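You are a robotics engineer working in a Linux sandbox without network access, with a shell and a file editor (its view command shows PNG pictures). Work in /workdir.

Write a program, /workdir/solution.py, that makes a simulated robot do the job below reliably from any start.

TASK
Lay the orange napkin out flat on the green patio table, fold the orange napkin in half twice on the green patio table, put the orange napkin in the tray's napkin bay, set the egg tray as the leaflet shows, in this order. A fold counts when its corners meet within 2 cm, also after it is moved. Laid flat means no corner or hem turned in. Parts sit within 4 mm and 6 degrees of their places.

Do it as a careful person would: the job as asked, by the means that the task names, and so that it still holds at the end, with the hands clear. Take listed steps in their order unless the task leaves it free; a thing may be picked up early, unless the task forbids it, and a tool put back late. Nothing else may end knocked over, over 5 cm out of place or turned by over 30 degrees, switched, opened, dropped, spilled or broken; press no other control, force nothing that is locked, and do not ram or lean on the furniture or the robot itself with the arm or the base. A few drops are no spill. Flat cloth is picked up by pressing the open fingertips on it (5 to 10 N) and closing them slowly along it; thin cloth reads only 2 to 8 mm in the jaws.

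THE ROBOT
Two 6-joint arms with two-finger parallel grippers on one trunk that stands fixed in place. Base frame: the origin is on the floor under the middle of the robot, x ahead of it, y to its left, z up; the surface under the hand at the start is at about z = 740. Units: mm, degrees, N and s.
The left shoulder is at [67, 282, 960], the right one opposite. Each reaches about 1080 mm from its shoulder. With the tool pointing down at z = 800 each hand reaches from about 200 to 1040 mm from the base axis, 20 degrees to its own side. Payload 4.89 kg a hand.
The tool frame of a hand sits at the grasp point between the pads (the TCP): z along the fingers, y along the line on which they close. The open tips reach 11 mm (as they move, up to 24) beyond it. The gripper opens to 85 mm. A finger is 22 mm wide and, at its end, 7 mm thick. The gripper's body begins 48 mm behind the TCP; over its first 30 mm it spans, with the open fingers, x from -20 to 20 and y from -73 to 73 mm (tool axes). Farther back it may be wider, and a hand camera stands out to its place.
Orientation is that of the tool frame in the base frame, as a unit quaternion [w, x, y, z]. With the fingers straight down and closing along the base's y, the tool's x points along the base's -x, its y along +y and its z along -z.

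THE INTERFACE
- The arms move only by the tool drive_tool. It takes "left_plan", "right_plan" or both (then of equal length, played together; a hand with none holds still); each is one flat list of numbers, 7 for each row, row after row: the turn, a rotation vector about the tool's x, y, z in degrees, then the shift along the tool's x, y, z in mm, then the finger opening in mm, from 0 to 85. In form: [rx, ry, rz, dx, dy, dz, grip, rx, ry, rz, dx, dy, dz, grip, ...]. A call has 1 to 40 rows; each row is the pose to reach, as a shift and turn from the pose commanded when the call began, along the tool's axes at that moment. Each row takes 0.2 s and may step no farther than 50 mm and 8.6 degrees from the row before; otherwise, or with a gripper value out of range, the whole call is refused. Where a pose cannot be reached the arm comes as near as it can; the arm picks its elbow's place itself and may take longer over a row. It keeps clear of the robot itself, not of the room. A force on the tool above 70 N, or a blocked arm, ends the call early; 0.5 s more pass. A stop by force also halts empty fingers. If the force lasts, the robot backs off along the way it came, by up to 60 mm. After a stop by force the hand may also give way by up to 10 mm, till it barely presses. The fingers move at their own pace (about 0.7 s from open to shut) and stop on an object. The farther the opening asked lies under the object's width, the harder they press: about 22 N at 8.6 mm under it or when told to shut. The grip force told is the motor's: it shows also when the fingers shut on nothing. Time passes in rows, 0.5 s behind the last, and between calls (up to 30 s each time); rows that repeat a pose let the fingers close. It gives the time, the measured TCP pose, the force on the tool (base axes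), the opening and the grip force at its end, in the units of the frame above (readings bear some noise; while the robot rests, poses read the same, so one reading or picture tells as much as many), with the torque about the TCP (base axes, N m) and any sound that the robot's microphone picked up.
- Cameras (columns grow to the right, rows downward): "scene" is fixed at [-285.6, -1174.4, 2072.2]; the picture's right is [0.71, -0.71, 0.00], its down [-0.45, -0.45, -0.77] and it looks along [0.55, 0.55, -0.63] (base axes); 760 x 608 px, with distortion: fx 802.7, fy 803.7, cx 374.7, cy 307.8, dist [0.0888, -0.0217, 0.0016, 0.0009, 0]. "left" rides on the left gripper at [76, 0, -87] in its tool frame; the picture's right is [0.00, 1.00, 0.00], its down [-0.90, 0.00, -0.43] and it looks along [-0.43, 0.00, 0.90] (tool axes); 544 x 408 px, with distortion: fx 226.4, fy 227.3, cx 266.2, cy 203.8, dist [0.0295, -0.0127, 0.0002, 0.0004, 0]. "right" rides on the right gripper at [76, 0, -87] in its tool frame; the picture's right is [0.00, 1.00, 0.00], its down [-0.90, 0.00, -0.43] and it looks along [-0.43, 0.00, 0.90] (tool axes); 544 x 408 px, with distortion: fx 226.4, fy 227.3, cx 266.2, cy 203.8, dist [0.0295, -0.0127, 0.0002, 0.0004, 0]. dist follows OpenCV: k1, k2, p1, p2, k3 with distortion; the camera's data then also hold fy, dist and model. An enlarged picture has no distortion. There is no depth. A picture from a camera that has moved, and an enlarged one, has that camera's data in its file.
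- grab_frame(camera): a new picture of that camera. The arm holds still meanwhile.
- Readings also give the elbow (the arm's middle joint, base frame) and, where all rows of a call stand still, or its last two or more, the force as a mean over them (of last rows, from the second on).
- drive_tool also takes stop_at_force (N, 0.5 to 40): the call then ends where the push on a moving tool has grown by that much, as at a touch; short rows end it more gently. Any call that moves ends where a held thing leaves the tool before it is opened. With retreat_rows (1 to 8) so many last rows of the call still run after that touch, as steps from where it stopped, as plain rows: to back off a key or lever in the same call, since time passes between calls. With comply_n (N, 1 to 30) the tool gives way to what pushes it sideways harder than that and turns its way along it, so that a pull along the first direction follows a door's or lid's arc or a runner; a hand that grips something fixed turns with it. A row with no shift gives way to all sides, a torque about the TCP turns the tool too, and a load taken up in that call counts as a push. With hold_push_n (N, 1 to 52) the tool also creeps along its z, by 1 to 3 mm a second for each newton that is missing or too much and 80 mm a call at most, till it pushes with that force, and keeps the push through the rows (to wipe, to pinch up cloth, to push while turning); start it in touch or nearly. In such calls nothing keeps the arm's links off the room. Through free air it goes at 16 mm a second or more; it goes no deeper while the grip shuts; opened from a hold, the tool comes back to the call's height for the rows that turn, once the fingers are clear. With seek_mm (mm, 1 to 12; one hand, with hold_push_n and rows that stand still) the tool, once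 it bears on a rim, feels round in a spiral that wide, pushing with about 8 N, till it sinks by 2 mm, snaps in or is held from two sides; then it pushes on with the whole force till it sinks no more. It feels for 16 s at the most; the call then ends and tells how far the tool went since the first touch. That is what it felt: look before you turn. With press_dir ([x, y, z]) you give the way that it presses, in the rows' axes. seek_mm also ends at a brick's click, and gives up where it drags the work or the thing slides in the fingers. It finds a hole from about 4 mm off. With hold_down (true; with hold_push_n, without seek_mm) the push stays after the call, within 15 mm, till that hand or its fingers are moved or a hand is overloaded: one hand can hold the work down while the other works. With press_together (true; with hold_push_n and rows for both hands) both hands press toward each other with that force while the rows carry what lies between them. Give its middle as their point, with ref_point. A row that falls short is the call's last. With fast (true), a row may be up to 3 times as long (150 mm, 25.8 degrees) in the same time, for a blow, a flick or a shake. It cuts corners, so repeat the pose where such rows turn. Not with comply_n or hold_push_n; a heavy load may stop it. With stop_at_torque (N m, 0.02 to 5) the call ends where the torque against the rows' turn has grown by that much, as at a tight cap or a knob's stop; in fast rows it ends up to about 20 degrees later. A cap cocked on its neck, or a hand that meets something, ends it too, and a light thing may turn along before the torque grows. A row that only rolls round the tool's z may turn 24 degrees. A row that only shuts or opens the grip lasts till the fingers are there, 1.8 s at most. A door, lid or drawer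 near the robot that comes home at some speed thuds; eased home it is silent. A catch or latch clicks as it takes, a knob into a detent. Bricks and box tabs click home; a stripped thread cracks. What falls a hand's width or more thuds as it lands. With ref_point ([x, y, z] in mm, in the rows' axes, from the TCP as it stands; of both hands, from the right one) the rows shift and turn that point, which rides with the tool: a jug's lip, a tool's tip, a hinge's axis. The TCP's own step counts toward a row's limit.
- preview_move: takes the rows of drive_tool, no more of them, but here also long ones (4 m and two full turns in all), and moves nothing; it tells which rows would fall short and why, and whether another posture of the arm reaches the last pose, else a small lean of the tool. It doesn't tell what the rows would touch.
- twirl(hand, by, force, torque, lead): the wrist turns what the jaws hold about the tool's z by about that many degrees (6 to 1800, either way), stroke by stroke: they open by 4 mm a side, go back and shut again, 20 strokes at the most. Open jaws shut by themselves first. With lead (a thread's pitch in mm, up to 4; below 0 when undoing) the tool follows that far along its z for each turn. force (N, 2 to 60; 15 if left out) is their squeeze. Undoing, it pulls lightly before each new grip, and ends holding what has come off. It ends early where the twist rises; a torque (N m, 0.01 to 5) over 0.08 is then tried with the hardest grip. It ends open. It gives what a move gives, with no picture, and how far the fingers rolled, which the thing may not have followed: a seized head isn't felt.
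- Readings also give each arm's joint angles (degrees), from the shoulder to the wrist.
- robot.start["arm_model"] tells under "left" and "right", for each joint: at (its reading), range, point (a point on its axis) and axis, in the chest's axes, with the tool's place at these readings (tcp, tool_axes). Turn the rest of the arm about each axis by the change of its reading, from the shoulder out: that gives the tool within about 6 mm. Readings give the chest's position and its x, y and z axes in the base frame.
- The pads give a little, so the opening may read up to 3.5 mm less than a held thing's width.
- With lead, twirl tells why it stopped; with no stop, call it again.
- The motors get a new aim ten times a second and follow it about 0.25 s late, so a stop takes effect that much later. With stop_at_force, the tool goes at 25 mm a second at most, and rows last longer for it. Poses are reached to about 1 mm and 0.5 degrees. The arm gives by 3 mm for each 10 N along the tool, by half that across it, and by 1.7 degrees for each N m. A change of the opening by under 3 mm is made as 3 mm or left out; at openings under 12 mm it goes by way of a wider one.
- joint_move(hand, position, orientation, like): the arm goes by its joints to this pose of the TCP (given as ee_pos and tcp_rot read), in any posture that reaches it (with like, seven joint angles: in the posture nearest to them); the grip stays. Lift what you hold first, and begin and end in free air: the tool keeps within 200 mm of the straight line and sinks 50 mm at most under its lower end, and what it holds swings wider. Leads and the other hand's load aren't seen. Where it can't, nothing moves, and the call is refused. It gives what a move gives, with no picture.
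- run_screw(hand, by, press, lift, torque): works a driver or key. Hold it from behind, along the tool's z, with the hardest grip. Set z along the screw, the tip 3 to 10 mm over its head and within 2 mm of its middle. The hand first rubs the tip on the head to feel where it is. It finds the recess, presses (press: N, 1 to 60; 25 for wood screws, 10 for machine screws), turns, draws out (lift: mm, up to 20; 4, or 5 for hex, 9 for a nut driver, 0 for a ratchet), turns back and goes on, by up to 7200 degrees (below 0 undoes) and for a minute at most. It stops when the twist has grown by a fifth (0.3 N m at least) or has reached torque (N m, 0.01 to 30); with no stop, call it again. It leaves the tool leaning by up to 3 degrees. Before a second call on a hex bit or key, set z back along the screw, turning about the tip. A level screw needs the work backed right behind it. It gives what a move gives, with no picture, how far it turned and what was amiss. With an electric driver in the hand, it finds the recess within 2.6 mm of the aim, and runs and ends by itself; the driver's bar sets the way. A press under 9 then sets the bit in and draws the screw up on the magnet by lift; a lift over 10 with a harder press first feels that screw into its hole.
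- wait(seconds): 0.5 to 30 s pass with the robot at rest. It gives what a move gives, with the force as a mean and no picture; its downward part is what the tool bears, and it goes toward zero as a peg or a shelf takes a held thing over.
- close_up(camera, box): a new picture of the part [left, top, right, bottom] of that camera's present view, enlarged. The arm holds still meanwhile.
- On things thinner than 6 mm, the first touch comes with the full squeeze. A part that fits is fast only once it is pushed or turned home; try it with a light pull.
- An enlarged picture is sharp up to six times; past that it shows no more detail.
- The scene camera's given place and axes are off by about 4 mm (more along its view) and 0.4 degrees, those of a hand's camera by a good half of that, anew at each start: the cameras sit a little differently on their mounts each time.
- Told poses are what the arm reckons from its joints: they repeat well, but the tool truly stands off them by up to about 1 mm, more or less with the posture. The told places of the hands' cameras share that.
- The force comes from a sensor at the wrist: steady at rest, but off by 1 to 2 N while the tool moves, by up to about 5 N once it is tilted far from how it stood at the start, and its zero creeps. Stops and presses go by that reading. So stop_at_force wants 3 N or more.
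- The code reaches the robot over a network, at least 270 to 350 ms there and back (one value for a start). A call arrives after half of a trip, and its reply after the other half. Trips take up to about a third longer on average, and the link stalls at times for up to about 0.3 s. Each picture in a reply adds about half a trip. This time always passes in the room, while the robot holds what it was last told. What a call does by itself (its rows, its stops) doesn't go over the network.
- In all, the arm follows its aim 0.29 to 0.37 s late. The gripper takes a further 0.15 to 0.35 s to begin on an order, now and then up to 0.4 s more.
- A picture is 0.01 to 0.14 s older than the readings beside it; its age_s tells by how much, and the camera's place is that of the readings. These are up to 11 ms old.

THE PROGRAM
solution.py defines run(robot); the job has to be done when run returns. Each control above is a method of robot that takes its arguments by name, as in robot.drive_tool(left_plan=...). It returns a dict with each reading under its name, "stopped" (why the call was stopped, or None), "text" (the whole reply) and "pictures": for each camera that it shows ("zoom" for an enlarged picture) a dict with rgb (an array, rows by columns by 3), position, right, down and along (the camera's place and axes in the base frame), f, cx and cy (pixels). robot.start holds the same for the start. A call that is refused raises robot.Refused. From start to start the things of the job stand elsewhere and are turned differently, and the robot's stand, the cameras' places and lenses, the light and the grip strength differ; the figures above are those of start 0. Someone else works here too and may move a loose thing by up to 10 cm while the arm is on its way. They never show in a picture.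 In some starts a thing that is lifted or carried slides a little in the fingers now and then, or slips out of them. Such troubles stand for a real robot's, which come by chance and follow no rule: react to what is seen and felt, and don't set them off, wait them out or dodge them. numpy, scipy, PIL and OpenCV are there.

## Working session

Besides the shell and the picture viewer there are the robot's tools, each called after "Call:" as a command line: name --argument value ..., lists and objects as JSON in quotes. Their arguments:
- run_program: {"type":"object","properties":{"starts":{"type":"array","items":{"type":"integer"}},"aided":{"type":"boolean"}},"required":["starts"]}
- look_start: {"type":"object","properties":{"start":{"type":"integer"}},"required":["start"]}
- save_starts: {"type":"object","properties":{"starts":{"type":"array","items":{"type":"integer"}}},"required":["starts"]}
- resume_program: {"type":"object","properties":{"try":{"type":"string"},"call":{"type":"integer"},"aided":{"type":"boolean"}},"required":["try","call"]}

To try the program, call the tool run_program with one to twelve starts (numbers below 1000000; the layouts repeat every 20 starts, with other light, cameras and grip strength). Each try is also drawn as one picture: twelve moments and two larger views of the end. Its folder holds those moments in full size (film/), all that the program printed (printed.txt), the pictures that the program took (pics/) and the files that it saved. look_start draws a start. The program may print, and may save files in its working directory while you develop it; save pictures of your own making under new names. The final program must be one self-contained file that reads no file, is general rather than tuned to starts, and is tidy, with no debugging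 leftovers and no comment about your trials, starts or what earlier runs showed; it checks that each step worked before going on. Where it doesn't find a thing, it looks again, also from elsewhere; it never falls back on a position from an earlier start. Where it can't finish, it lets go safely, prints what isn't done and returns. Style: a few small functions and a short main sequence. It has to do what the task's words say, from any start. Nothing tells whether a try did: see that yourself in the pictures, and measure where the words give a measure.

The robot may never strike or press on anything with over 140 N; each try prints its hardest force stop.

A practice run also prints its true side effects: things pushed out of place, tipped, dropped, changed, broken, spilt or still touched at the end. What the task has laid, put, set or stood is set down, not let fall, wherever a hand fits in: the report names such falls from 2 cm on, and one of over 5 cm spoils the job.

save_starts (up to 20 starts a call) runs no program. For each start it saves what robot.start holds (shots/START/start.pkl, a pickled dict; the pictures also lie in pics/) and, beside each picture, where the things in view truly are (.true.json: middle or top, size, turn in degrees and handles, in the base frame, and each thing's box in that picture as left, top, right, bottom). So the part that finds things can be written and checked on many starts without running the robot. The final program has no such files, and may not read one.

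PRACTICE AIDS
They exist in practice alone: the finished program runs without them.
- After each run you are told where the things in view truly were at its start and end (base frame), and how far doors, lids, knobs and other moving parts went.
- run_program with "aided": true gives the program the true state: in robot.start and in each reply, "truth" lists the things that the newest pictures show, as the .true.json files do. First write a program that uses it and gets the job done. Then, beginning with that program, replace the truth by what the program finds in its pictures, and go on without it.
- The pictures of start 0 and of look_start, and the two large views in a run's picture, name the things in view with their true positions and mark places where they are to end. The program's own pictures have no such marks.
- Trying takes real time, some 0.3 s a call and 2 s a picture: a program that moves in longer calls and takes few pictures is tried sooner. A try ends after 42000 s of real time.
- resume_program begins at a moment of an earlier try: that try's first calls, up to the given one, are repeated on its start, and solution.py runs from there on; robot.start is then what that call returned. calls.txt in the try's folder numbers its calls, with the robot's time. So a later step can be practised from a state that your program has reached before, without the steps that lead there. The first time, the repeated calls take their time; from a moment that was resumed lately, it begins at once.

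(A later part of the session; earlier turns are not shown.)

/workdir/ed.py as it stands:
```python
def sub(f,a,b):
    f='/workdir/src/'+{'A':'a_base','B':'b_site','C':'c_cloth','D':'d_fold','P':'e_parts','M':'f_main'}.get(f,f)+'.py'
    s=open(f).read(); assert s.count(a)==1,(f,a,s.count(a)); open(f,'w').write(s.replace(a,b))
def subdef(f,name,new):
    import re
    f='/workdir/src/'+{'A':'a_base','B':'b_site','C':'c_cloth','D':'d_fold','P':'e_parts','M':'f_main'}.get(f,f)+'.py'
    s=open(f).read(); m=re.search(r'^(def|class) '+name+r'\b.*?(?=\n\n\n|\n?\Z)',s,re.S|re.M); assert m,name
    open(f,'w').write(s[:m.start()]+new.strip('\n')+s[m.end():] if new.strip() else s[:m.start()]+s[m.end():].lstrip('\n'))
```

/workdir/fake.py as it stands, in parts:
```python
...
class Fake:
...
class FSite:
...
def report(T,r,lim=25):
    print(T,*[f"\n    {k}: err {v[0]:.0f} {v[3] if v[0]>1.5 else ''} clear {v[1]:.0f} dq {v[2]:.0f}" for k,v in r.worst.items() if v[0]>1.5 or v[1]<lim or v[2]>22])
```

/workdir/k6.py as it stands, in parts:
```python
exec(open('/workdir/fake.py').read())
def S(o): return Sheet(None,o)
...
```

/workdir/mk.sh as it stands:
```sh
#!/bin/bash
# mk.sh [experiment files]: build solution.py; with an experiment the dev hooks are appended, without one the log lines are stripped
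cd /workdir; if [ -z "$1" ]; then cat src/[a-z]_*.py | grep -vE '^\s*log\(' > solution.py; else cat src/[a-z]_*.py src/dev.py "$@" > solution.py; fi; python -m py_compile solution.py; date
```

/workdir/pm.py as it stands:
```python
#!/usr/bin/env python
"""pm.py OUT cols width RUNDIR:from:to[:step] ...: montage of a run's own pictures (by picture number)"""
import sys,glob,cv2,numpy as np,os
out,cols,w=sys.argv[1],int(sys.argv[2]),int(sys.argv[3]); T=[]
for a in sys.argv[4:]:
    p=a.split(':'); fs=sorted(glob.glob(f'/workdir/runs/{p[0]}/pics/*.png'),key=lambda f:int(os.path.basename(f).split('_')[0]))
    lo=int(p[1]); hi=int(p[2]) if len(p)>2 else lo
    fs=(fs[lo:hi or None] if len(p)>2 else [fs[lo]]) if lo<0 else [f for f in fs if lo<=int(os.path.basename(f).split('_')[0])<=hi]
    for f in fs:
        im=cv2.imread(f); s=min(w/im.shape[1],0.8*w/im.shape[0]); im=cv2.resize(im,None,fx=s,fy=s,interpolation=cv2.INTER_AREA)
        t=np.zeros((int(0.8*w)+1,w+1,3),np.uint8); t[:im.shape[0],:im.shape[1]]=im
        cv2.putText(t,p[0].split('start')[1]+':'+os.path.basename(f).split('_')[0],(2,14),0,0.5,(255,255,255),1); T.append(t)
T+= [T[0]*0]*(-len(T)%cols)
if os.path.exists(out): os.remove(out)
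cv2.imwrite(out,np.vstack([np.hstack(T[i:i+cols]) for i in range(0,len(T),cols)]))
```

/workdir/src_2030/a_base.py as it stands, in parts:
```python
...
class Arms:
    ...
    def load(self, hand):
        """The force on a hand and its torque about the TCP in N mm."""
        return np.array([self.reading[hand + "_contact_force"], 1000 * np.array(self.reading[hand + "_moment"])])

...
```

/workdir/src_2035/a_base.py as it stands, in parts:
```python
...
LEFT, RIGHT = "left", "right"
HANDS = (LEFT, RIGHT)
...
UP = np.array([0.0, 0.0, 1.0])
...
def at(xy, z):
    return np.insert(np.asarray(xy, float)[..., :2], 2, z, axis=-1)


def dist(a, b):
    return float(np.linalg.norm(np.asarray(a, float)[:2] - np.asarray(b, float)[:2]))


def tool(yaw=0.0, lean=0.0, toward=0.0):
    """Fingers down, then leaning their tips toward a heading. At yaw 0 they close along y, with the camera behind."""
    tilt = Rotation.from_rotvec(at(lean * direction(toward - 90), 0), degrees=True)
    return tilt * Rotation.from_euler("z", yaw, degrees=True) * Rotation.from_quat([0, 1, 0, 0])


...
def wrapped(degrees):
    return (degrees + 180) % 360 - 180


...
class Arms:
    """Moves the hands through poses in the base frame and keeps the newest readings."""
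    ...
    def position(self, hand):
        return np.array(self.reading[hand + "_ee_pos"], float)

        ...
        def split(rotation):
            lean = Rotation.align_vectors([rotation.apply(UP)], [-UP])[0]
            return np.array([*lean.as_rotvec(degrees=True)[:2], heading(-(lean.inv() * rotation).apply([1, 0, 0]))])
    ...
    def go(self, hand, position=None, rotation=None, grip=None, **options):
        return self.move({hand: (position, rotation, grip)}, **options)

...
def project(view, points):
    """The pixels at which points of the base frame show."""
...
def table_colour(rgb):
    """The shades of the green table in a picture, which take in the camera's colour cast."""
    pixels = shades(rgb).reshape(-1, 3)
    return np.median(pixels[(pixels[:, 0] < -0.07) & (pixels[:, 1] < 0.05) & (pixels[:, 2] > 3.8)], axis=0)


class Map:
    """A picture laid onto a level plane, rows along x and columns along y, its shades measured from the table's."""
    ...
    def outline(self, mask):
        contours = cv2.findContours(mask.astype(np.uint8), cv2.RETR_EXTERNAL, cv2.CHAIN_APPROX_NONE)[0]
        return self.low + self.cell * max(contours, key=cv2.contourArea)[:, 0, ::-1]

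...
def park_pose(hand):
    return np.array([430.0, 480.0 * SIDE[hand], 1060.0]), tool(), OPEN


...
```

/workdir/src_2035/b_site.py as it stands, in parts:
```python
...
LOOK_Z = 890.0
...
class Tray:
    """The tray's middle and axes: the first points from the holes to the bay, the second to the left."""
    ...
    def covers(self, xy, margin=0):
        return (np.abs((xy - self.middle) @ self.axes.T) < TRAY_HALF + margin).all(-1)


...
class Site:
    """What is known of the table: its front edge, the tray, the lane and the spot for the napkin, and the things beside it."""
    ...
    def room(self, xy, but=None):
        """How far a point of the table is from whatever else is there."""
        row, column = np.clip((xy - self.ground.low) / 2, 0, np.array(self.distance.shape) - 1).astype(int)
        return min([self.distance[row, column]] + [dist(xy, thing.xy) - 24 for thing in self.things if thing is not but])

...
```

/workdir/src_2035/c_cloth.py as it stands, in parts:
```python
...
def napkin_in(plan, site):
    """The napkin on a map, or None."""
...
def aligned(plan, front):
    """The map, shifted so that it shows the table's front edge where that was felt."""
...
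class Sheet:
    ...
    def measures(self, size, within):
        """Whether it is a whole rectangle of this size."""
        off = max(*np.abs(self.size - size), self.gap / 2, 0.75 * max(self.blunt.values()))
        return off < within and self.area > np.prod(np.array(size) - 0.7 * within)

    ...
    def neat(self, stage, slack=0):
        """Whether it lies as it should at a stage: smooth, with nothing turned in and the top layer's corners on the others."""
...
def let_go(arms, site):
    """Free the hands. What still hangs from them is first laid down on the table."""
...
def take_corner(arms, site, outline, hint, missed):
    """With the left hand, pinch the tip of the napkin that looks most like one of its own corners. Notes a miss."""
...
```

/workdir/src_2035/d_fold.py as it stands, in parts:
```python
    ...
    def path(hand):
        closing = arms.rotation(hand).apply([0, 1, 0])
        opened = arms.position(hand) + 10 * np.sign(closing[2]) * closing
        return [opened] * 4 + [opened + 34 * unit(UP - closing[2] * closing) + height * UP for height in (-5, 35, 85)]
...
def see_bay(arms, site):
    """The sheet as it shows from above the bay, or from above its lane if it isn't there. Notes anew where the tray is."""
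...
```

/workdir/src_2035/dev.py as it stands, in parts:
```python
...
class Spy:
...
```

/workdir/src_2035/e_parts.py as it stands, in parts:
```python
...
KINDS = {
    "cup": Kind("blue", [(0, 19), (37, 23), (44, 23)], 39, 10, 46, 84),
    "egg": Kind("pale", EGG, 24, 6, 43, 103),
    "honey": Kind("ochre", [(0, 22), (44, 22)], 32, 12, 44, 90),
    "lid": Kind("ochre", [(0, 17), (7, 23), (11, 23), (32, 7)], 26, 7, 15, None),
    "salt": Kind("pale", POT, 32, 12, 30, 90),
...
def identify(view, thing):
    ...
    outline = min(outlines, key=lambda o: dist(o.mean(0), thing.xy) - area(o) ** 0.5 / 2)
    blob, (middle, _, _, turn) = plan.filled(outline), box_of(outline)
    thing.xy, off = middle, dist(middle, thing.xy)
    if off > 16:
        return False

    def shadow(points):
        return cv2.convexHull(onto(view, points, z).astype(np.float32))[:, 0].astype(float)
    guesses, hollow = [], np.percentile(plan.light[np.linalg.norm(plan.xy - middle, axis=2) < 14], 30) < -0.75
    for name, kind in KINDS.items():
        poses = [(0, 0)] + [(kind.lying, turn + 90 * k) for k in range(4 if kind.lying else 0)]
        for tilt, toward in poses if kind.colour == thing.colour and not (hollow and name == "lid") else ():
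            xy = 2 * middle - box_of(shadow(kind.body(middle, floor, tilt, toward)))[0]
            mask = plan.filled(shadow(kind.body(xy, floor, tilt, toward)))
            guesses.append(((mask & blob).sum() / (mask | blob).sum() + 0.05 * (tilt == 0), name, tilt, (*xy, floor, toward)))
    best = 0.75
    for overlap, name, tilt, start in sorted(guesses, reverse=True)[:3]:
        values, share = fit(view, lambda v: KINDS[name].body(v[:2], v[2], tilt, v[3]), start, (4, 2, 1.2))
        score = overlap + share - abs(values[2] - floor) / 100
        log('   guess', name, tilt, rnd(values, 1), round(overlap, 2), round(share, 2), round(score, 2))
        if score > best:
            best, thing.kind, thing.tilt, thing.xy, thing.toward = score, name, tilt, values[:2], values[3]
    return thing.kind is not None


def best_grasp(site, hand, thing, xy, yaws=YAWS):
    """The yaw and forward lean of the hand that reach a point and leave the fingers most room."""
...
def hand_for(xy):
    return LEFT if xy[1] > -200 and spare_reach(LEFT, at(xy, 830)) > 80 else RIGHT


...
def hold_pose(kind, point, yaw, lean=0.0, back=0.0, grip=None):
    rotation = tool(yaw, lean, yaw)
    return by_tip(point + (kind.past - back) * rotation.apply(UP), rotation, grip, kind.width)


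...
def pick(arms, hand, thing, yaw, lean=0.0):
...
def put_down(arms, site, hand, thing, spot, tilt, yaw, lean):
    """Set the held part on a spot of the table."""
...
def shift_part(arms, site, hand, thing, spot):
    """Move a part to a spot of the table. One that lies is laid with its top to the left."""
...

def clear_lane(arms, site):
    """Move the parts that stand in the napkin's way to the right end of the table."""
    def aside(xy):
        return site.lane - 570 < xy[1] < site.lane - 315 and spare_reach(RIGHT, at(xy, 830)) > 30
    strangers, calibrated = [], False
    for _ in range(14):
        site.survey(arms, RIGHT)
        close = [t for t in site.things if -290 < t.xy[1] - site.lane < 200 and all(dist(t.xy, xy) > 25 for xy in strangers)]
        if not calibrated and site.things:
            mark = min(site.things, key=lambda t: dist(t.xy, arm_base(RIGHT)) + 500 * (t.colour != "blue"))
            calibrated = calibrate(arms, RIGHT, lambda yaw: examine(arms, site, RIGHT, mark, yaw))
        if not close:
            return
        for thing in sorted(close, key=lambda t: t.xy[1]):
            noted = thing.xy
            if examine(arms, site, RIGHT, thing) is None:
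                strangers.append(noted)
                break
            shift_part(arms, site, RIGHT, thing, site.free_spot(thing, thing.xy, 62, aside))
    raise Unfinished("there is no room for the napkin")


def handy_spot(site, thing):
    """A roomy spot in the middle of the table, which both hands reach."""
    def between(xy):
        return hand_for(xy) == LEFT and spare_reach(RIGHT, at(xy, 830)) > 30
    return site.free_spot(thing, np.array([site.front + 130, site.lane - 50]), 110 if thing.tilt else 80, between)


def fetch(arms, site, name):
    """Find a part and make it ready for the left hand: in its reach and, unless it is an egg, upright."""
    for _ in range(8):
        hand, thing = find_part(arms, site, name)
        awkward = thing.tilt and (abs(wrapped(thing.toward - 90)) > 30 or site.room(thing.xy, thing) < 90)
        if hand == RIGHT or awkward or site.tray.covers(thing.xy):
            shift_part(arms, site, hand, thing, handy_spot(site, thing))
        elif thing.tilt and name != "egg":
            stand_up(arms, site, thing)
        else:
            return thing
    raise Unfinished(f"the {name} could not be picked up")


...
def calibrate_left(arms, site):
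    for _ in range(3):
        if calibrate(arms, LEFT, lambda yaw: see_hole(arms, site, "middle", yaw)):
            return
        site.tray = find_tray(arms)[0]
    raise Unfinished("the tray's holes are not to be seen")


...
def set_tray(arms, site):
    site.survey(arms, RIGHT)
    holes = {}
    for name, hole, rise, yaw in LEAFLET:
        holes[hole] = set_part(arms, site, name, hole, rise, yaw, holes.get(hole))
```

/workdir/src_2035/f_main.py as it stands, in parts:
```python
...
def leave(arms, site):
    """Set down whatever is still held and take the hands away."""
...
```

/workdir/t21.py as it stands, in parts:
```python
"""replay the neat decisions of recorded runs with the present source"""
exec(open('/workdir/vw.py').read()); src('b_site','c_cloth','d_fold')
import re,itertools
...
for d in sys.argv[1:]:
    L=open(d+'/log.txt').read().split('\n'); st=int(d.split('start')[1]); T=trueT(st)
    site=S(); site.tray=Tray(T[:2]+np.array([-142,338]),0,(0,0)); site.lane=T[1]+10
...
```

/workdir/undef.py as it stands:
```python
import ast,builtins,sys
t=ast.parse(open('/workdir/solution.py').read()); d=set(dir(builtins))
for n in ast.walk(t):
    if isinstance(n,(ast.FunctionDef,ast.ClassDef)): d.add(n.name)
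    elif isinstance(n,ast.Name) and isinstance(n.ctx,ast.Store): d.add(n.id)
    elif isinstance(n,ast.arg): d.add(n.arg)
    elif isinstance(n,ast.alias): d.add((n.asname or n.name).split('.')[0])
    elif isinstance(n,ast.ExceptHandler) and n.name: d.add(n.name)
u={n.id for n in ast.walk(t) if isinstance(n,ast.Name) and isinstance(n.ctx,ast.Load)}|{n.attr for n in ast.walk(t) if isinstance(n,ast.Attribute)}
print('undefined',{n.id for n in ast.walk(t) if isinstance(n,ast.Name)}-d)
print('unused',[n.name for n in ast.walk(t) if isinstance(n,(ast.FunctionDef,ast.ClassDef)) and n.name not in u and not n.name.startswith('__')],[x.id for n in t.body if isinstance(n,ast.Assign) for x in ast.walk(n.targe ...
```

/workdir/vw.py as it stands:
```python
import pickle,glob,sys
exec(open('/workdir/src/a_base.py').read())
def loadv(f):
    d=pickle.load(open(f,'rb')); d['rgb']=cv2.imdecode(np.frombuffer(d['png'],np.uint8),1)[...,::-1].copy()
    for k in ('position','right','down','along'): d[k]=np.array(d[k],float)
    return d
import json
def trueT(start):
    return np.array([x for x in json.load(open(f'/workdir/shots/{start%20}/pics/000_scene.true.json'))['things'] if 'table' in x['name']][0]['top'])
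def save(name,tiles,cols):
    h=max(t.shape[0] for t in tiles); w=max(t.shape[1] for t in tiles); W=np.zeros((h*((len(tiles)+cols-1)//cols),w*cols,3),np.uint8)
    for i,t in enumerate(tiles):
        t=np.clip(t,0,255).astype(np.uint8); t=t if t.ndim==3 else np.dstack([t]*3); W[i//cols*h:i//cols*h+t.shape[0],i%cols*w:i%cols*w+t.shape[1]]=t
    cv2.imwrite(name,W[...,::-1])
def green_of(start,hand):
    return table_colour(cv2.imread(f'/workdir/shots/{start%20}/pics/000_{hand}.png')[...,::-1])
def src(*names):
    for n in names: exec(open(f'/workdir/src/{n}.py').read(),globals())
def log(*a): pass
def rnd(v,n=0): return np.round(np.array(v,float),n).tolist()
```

View /workdir/v/a.png

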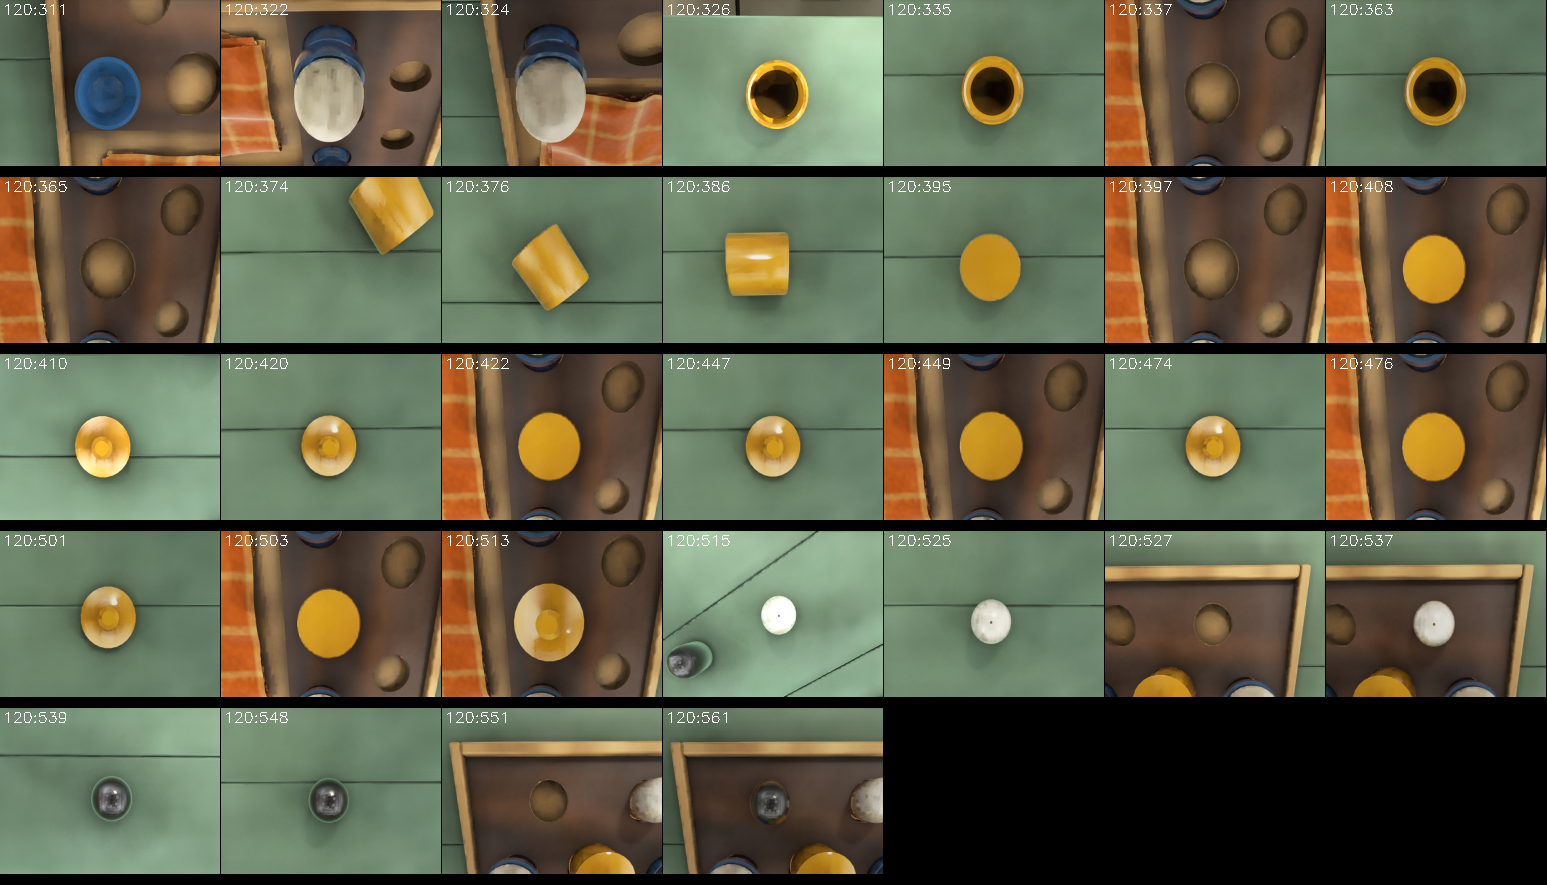

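View /workdir/v/b.png

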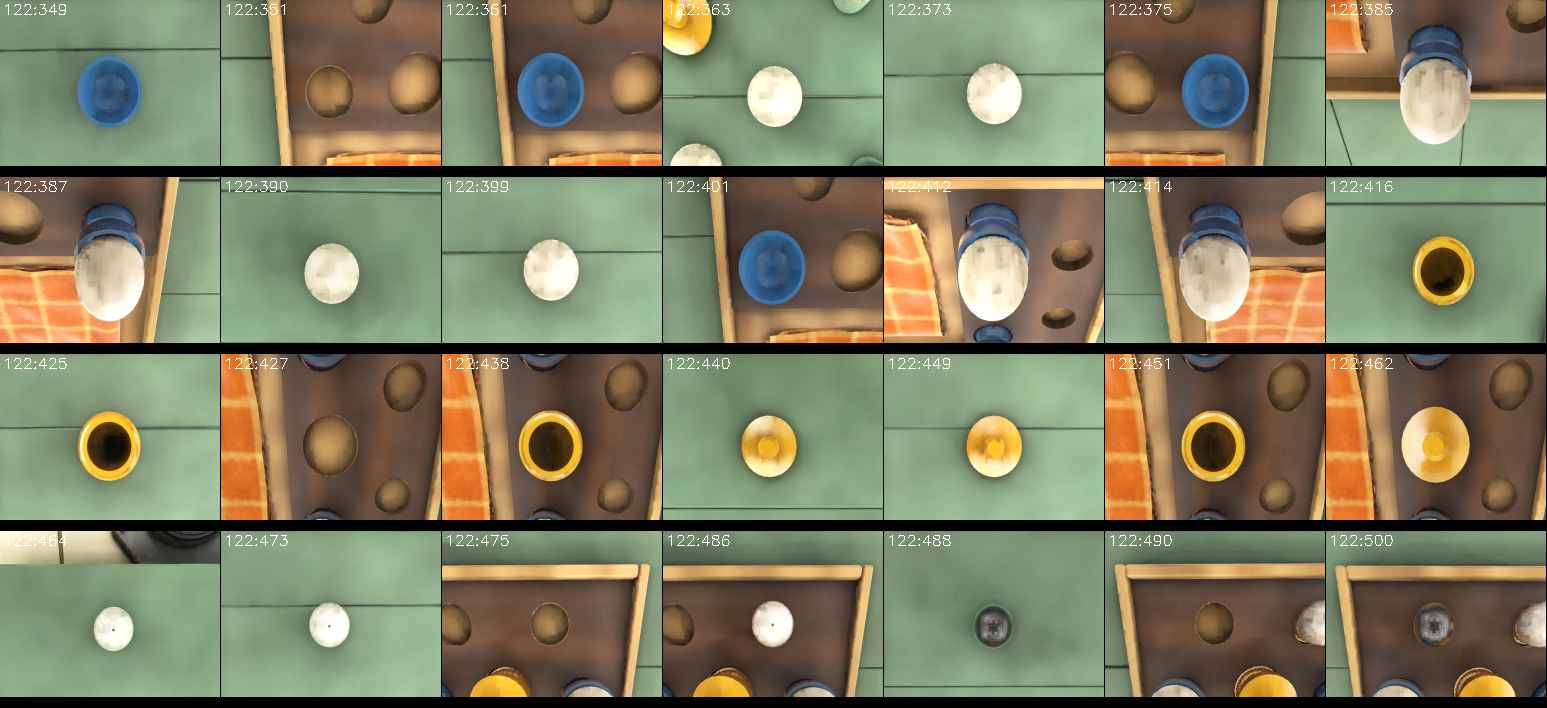

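```bash
cd /workdir
cat > un.py <<'EOF'
#!/usr/bin/env python
"""un.py [-m] RUNDIRS: napkin stages of a clean run, from its own pictures; -m makes v/a.png of the last flat / half / quarter / bay"""
exec(open('/workdir/vw.py').read()); src('b_site','c_cloth','d_fold')
import os
class S: pass
tiles=[]
for d in [a for a in sys.argv[1:] if a!='-m']:
    st=int(d.split('start')[1]); T=trueT(st); site=S(); site.tray=Tray(T[:2]+np.array([-142,338]),0,(0,0)); site.lane=T[1]+10; site.front=T[0]-360
    g={h:table_colour(cv2.imread(f'{d}/pics/000_{h}.png')[...,::-1]) for h in HANDS}; out=[]; key={}; n_parts=0
    for f in sorted(glob.glob(d+'/pics/*zoom.json'),key=lambda f:int(os.path.basename(f).split('_')[0])):
        v=json.load(open(f)); n=int(os.path.basename(f).split('_')[0])
        for k in ('position','right','down','along'): v[k]=np.array(v[k],float)
        bay=abs(v['position'][2]-1166)<6; left=abs(v['position'][2]-1260)<6 and abs(v['position'][1]-site.lane+20)<45
        if not (bay or left): n_parts+=v['position'][2]<1050; continue
        v['rgb']=cv2.imread(f[:-4]+'png')[...,::-1].copy(); v['green']=g[LEFT]
        low,high=np.array([site.front-60,site.lane-260]),np.array([site.front+450,site.lane+220])
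        sh=napkin_in(Map(v,site.tray.bay-250,site.tray.bay+150,748) if bay else aligned(Map(v,low-[35,70],high+[70,110]),site.front),site)
        if sh is None: out.append('?'); continue
        k=3 if bay else 0 if sh.measures((310,315),28) else 1 if sh.measures((160,320),20) else 2 if sh.measures((160,160),20) else None
        edge=sh.outline[:,0].min()<site.front+5
        if k is None or (edge and k<3): out.append('e' if edge else '.'); continue
        need=next((s for s in range(-6,30) if sh.neat(k,s+2*(k==3))),99)
        out.append(f" {n}:{'FHQB'[k]}{need} ")
        px=project(v,at(sh.middle,745)); r=int(v['f']*(200 if k<2 else 120)/(v['position'][2]-745))
        key[k]=cv2.resize(cv2.getRectSubPix(v['rgb'],(2*r,2*r),tuple(map(float,px))),(250,250),interpolation=cv2.INTER_CUBIC); cv2.putText(key[k],f'{st}:{n}',(2,14),0,0.5,(255,255,255),1)
    print(st,''.join(out).replace('  ',' '),'| close views',n_parts,open(d+'/printed.txt').read().strip())
    tiles.append([key.get(k,np.zeros((250,250,3),np.uint8)) for k in range(4)])
if '-m' in sys.argv:
    for name,part in (('v/a.png',tiles[:6]),('v/b.png',tiles[6:])):
        if os.path.exists(name): os.remove(name)
        if part: save(name,[t[k] for k in range(4) for t in part],len(part))
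EOF
chmod +x un.py; ./un.py -m runs/044_*
```

```text
120 ... 147:F3 156:F-3 e 177:H-6 e 197:Q-6 e 216:B-6  | close views 55 
121 ..... 197:F99 205:F10 221:F10 237:F6 245:F5 252:F-4 e 271:H-5 e 291:Q-6 e 309:B99 . 362:F15 370:F14 385:F-3 e 404:H-4 e 423:Q-3 e 441:B-6  | close views 49 
122 ...ee. 192:F5 200:F0 207:F-1 e 227:H-3 e 247:Q-6 e 266:B-4  | close views 47 
123 . 123:F24 133:F26 .. 172:F9 181:F4 192:F9 . 243:F5 251:F1 262:F-1 e 282:H-6 e 301:Q-2 e 320:B-3  | close views 66 
124 .. 129:F1 139:F-3 e 159:H-5 e 180:Q-2 e 199:B-5  | close views 46 
125 ... 137:F8 146:F-1 153:F-3 e 173:H-4 e 194:Q-5 e 213:B0  | close views 41 
126  528:B-2  | close views 45 
127 ... 158:F99 167:F99 183:F99 199:F9 208:F6 219:F0 e 239:H-6 e 259:Q-6 e 277:B-6  | close views 42 
128 .. 131:F0 141:F-4 e 161:H-5 e 182:Q-5 e 201:B-6  | close views 41 
129 . 122:F99 132:F99 139:F8 155:F2 164:F-2 171:F-3 e 192:H-5 ee 222:Q-6 e 241:B-5  | close views 50 
130 . 136:F4 146:F-2 153:F-1 e 173:H-6 e 194:Q-4 e 213:B-6  | close views 43 
131 .. 128:F18 137:F99 154:F15 170:F0 179:F-3 e 200:H3 235:F5 243:F-2 e 263:H-6 e 282:Q-2 e 301:B1  | close views 39 
```

View /workdir/v/a.png

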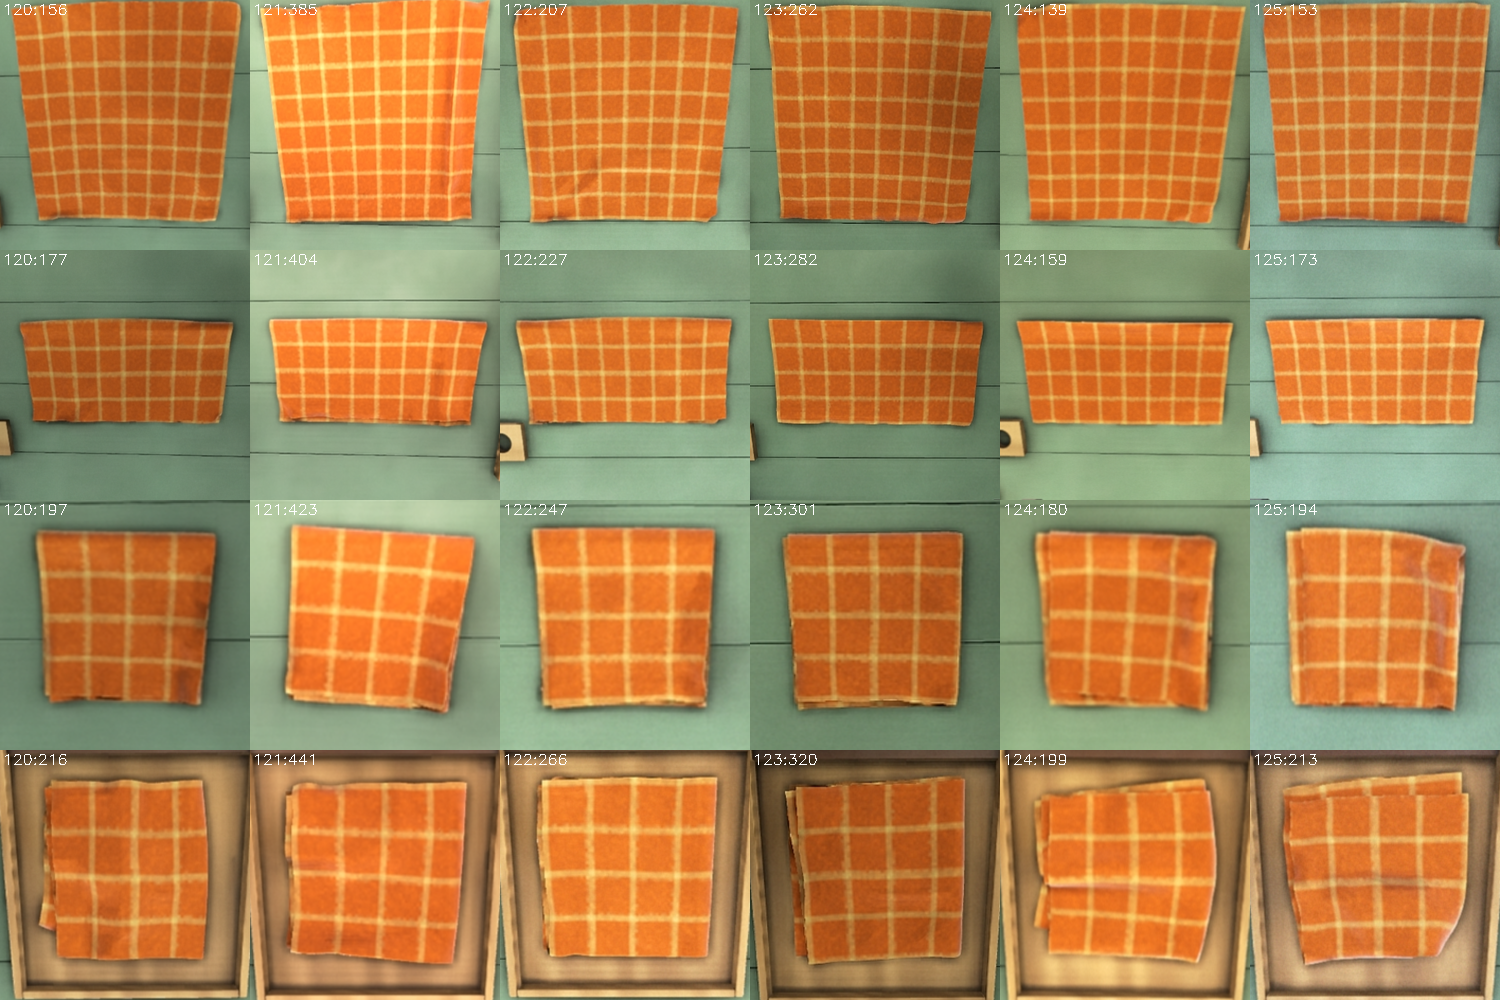

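View /workdir/v/b.png

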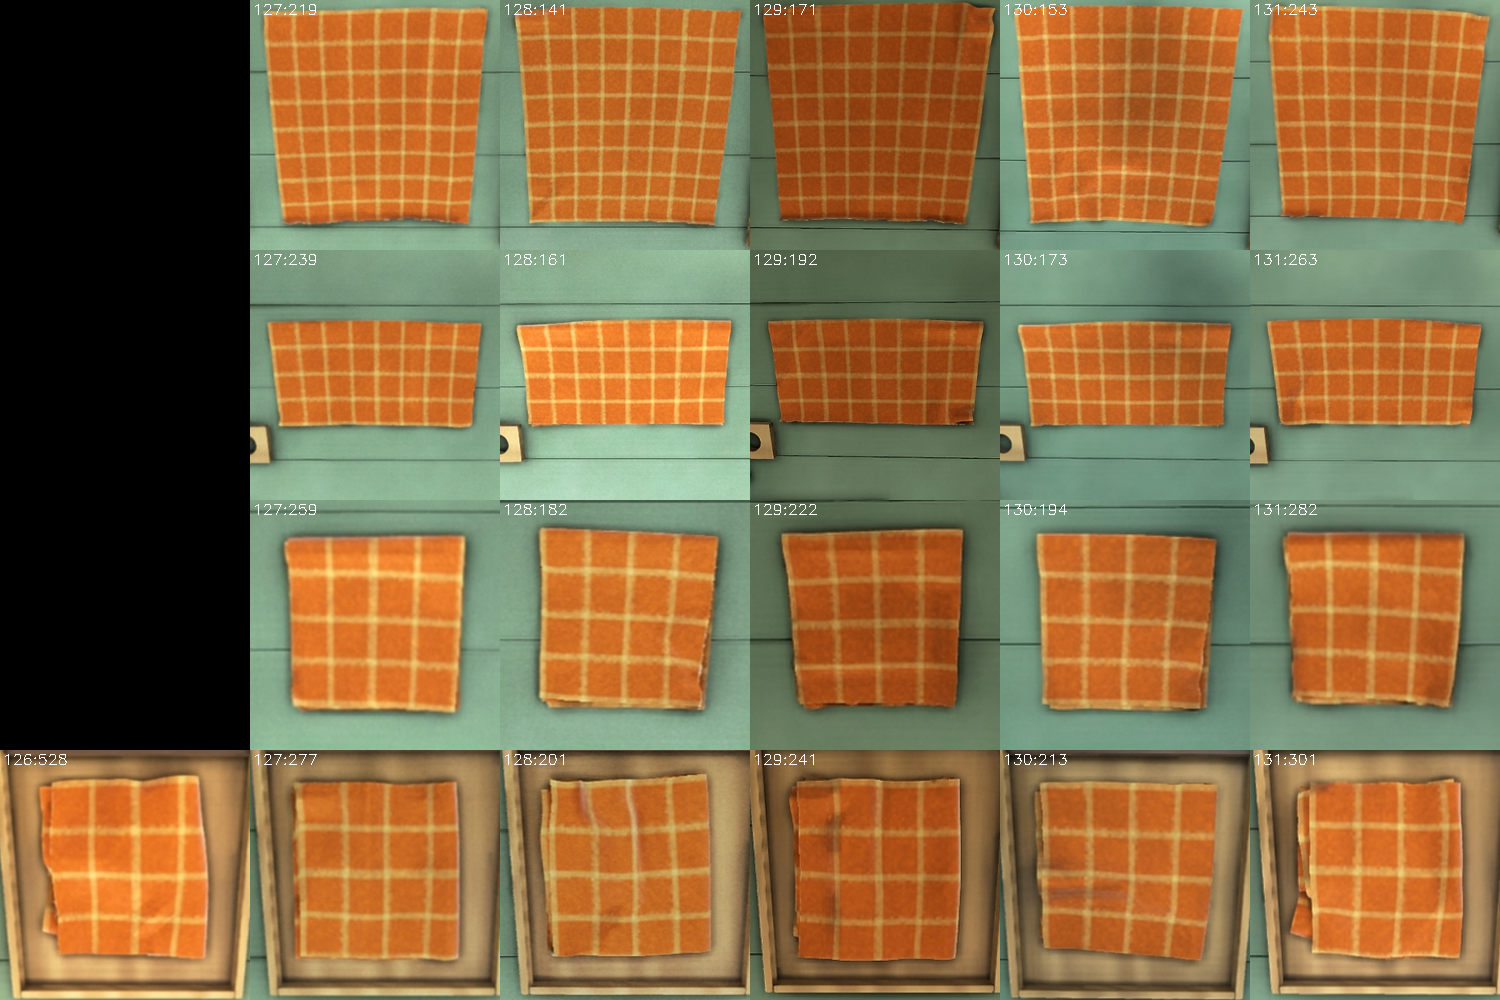

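```bash
cd /workdir && grep -H -E '^#[0-9]+ (carry|pick|lower|seat|straighten) .*left the tool' runs/*/log.txt | sed -E 's/runs\///; s/\/log.txt//; s/ t=.* r=[0-9]+//; s/ F\[[^]]*\]//g; s/STOP stopped in//; s/: the held.*//' | cut -c1-140; echo; grep -h TRUE runs/*/log.txt | grep -oE "\('[a-z ]+', \[[-0-9, ]+\], [0-9.]+" | awk -F'], ' '$2>12' | sed -E 's/\[[-0-9]+, [-0-9]+, /z/' | sort | uniq -c | sort -k2 | head -60; grep -l stand_up runs/*/log.txt | wc -l
```

```text
017_start1:#240 carry R[735.4, -491.4, 865.6] w36.5 g0.1  row 6 (right hand)
017_start1:#345 carry L[720.1, 4.3, 875.4] w34.5 g0.0  row 5 (left hand)
017_start14:#390 carry L[555.3, 290.5, 898.3] w19.9 g0.1  row 6 (left hand)
017_start15:#471 carry L[561.8, -75.4, 870.4] w18.0 g0.1  row 4 (left hand)
017_start17:#224 carry L[558.6, 106.3, 844.3] w33.3 g0.0  row 5 (left hand)
017_start6:#270 carry L[665.5, 42.7, 834.9] w35.9 g0.2  row 5 (left hand)
018_start10:#29 carry R[703.6, -180.6, 851.3] w33.2 g0.0  row 8 (right hand)
018_start10:#73 carry R[702.7, -185.6, 795.8] w33.2 g0.0  row 6 (right hand)
030_start0:#361 carry L[605.8, 85.1, 828.1] w34.4 g0.0  row 7 (left hand)
030_start0:#409 carry R[622.7, -200.9, 827.7] w20.0 g0.0  row 6 (right hand)
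030_start6:#265 carry L[654.1, -71.4, 819.6] w33.3 g0.0  row 5 (left hand)
031_start10:#29 carry R[711.6, -154.3, 850.8] w33.2 g0.0  row 6 (right hand)
032_start31:#20 carry R[589.8, -135.6, 819.9] w33.6 g0.0  row 5 (right hand)
033_start32:#38 carry R[606.8, -155.4, 831.6] w20.0 g0.1  row 6 (right hand)
034_start51:#254 carry L[457.9, 97.1, 835.6] w36.0 g0.0  row 5 (left hand)
034_start51:#360 carry L[456.4, 83.6, 827.6] w34.5 g0.0  row 5 (left hand)
035_start61:#20 carry R[461.4, -390.5, 859.6] w20.1 g0.0  row 5 (right hand)
035_start61:#37 carry R[531.0, -284.6, 843.0] w36.3 g0.0  row 5 (right hand)
043_start107:#46 carry R[657.1, -142.5, 851.1] w32.8 g0.1  row 6 (right hand)
043_start118:#38 carry R[514.4, -121.9, 834.8] w36.1 g0.0  row 5 (right hand)

     41 ('boiled egg', z760], 103
     35 ('boiled egg', z760], 105
      4 ('egg cup', z761], 82
      8 ('egg cup', z762], 82
      5 ('egg cup', z773], 18
      7 ('pepper pot', z770], 67
      4 ('salt pot', z755], 90
0
```

```bash
cd /workdir && cat > t22.py <<'EOF'
"""darkness of the middle of ochre things in close views"""
exec(open('/workdir/vw.py').read()); src('b_site','c_cloth','d_fold','e_parts')
import os
res={}
for d in sorted(glob.glob('runs/0[34]*_start*')):
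    st=int(d.split('start')[1])
    if not os.path.exists(d+'/log.txt'): continue
    for l in open(d+'/log.txt'):
        if l.startswith('#'): n=int(l.split()[0][1:])
        if l.startswith('   TRUE') and 'honey' in l:
            v=loadv(f'{d}/v{n:03d}.pkl')
            if v['who'][1]!='examine': continue
            if v['green'] is None: v['green']=green_of(st,v['cam'])
            for t in v['truth']:
                if 'honey' in t['name'] and dist(t['centre'],v['position'])<20:
                    c=np.array(t['centre'][:2]); p=Map(v,c-20,c+20,768,0.7)
                    res.setdefault(t['name'],[]).append(np.percentile(p.light[np.linalg.norm(p.xy-c,axis=2)<14],30))
for k,a in res.items(): print(k,len(a),np.round(np.percentile(a,[0,5,50,95,100]),2))
EOF
python t22.py
```

```text
honey pot 59 [-2.83 -2.71 -1.95 -1.01 -0.92]
honey pot lid 60 [0.19 0.21 0.31 0.38 0.59]
```

```bash
cd /workdir && cat > /tmp/ch2.py <<'EOF'
from ed import *
sub('P','''    guesses, hollow = [], np.percentile(plan.light[np.linalg.norm(plan.xy - middle, axis=2) < 14], 30) < -0.75
    for name, kind in KINDS.items():
        poses = [(0, 0)] + [(kind.lying, turn + 90 * k) for k in range(4 if kind.lying else 0)]
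''','''    guesses, hollow = [], np.percentile(plan.light[np.linalg.norm(plan.xy - middle, axis=2) < 14], 30) < -0.4
    for name, kind in KINDS.items():
        # The ends of a lying honey pot look alike, so its top is taken to be the left one.
        poses = [(0, 0)] + [(kind.lying, turn % 90 + 90 * k) for k in range({"lid": 0, "honey": 2}.get(name, 4))]
''')
sub('P','''    return thing.kind is not None


def best_grasp''','''    thing.overturned = thing.kind == "honey" and not (thing.tilt or hollow)
    return thing.kind is not None


def best_grasp''')
sub('P','''def clear_lane(arms, site):''','''def lay_down(arms, site, thing):
    """Lay a part that stands on its head with its top to the left."""
    if pick(arms, LEFT, thing, 90, -59):
        put_down(arms, site, LEFT, thing, thing.xy, 90, 90, 31)


def clear_lane(arms, site):''')
sub('P','110 if thing.tilt else 80, between)','110 if thing.tilt or thing.overturned else 80, between)')
sub('P','''        awkward = thing.tilt and (abs(wrapped(thing.toward - 90)) > 30 or site.room(thing.xy, thing) < 90)
        if hand == RIGHT or awkward or site.tray.covers(thing.xy):
            shift_part(arms, site, hand, thing, handy_spot(site, thing))
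''','''        askew = thing.tilt and abs(wrapped(thing.toward - 90)) > 30
        hemmed_in = (thing.tilt or thing.overturned) and site.room(thing.xy, thing) < 90
        if hand == RIGHT or askew or hemmed_in or site.tray.covers(thing.xy):
            shift_part(arms, site, hand, thing, handy_spot(site, thing))
        elif thing.overturned:
            lay_down(arms, site, thing)
''')
sub('P','''    for _ in range(8):
        hand, thing = find_part''','''    for _ in range(10):
        hand, thing = find_part''')
EOF
PYTHONPATH=. python /tmp/ch2.py
cat > e19.py <<'EOF'
# parts stress test: the napkin is dumped in the bay, parts are let fall in some carries
import random
_carry, _fetch = carry, fetch
DROPS = {}
def carry(arms, site, hand, thing, point, yaw, lean=0.0):
    if DROPS.get('on') and DROPS.get(thing.kind, 0) < DROPS['most'].get(thing.kind, 1) and dist(point, arms.position(hand)) > 40 and RNG.random() < 0.55:
        DROPS[thing.kind] = DROPS.get(thing.kind, 0) + 1
        move = arms.move
        def cut(*stops, **kw):
            arms.move = move; g = arms.grip[hand]; k = RNG.choice([0, 1, 1, 2])
            st = [dict(s) for s in stops[:k + 5]]
            for s in st[k + 1:]: s[hand] = (*s[hand][:2], g + 22)
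            log('   DROP', thing.kind, k)
            move(*st, **kw); move({hand: (None, None, g)}, rest=3)
        arms.move = cut
    return _carry(arms, site, hand, thing, point, yaw, lean)
def fetch(arms, site, name):
    thing = _fetch(arms, site, name)
    if name == 'honey' and DROPS.pop('flip', 0):
        log('   FLIP'); lay_down(arms, site, thing); thing = _fetch(arms, site, name)
    return thing
def run(robot):
    global RNG
    robot=Spy(robot); arms=Arms(robot); site=None
    RNG = random.Random(int(abs(arms.position(LEFT)).sum() * 10) + int(robot.start['pictures']['left']['rgb'].sum()))
    try:
        site=Site(arms); calibrate_left(arms,site); clear_lane(arms,site)
        missed=[]
        for _ in range(6):
            sheet=see_bay(arms,site)
            if site.tray.covers(sheet.middle): break
            if take_corner(arms,site,sheet.outline,None,missed):
                b=site.tray.bay
                arms.move({LEFT:(arms.position(LEFT)+400*UP,None,None)},{LEFT:(at(b+[10,0],1190),None,None)},step=30,rest=4)
                arms.move({LEFT:(at(b+[20,0],1000),None,None)},{LEFT:(at(b+[50,0],800),None,None)},step=20)
            let_go(arms,site)
        robot.limit=5000; DROPS.update(on=1, most={'cup':2,'egg':1}, flip=RNG.random()<0.5)
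        set_tray(arms,site); print('done',DROPS)
    except Unfinished as e: log('UNFINISHED',e); print(e,DROPS)
    robot.limit=1e9; leave(arms,site)
EOF
./mk.sh e19.py; python undef.py; cat > /tmp/k7.py <<'EOF'
exec(open('/workdir/fake.py').read())
for T in [(680,70),(680,120),(730,70),(780,120),(730,-80),(830,120),(880,-80),(830,20)]:
  for dx,dy in ((130,-50),(130,-150),(250,-50),(100,60)):
    s=FSite(T); r=Fake(); a=Arms(r); a.move({h:park_pose(h) for h in HANDS}); k=KINDS['honey']; xy=np.array([s.front+dx,s.lane+dy])
    if hand_for(xy)!=LEFT: continue
    a.go(LEFT,at(xy+[76,0],LOOK_Z),tool(0)); 
    for z,lean,back in ((32,-59,45),(32,-59,0),(88,-59,0),(88,31,0),(22,31,0),(22,31,45)): a.go(LEFT,*hold_pose(k,at(xy,740+z),90,lean,back))
    report((T,dx,dy),r)
EOF
python /tmp/k7.py
```

```text
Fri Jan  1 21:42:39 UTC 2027
undefined set()
unused ['true_T'] []
((680, 70), 130, -50)
((680, 70), 130, -150)
((680, 70), 250, -50)
((680, 70), 100, 60)
((680, 120), 130, -50)
((680, 120), 130, -150)
((680, 120), 250, -50)
((680, 120), 100, 60)
((730, 70), 130, -50)
((730, 70), 130, -150)
((730, 70), 250, -50)
((730, 70), 100, 60)
((780, 120), 130, -50)
((780, 120), 130, -150)
((780, 120), 250, -50)
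((780, 120), 100, 60)
((730, -80), 130, -50)
((730, -80), 250, -50)
((730, -80), 100, 60)
((830, 120), 130, -50)
((830, 120), 130, -150)
((830, 120), 250, -50)
((830, 120), 100, 60)
((880, -80), 130, -50) 
    <module>: err 13 ('l', [655.0, -148.0, 809.0], [41.0, 80.0, 6.0, 65.0, 113.0, 135.0]) clear 210 dq 13
((880, -80), 100, 60)
((830, 20), 130, -50)
((830, 20), 130, -150)
((830, 20), 250, -50)
((830, 20), 100, 60)
```

```bash
cd /workdir && PYTHONPATH=. python - <<'EOF'
from ed import *
sub('P','put_down(arms, site, LEFT, thing, thing.xy, 90, 90, 31)','put_down(arms, site, LEFT, thing, thing.xy + [-15, 25], 90, 90, 31)')
EOF
./mk.sh e19.py
```

```text
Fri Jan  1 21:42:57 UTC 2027
```

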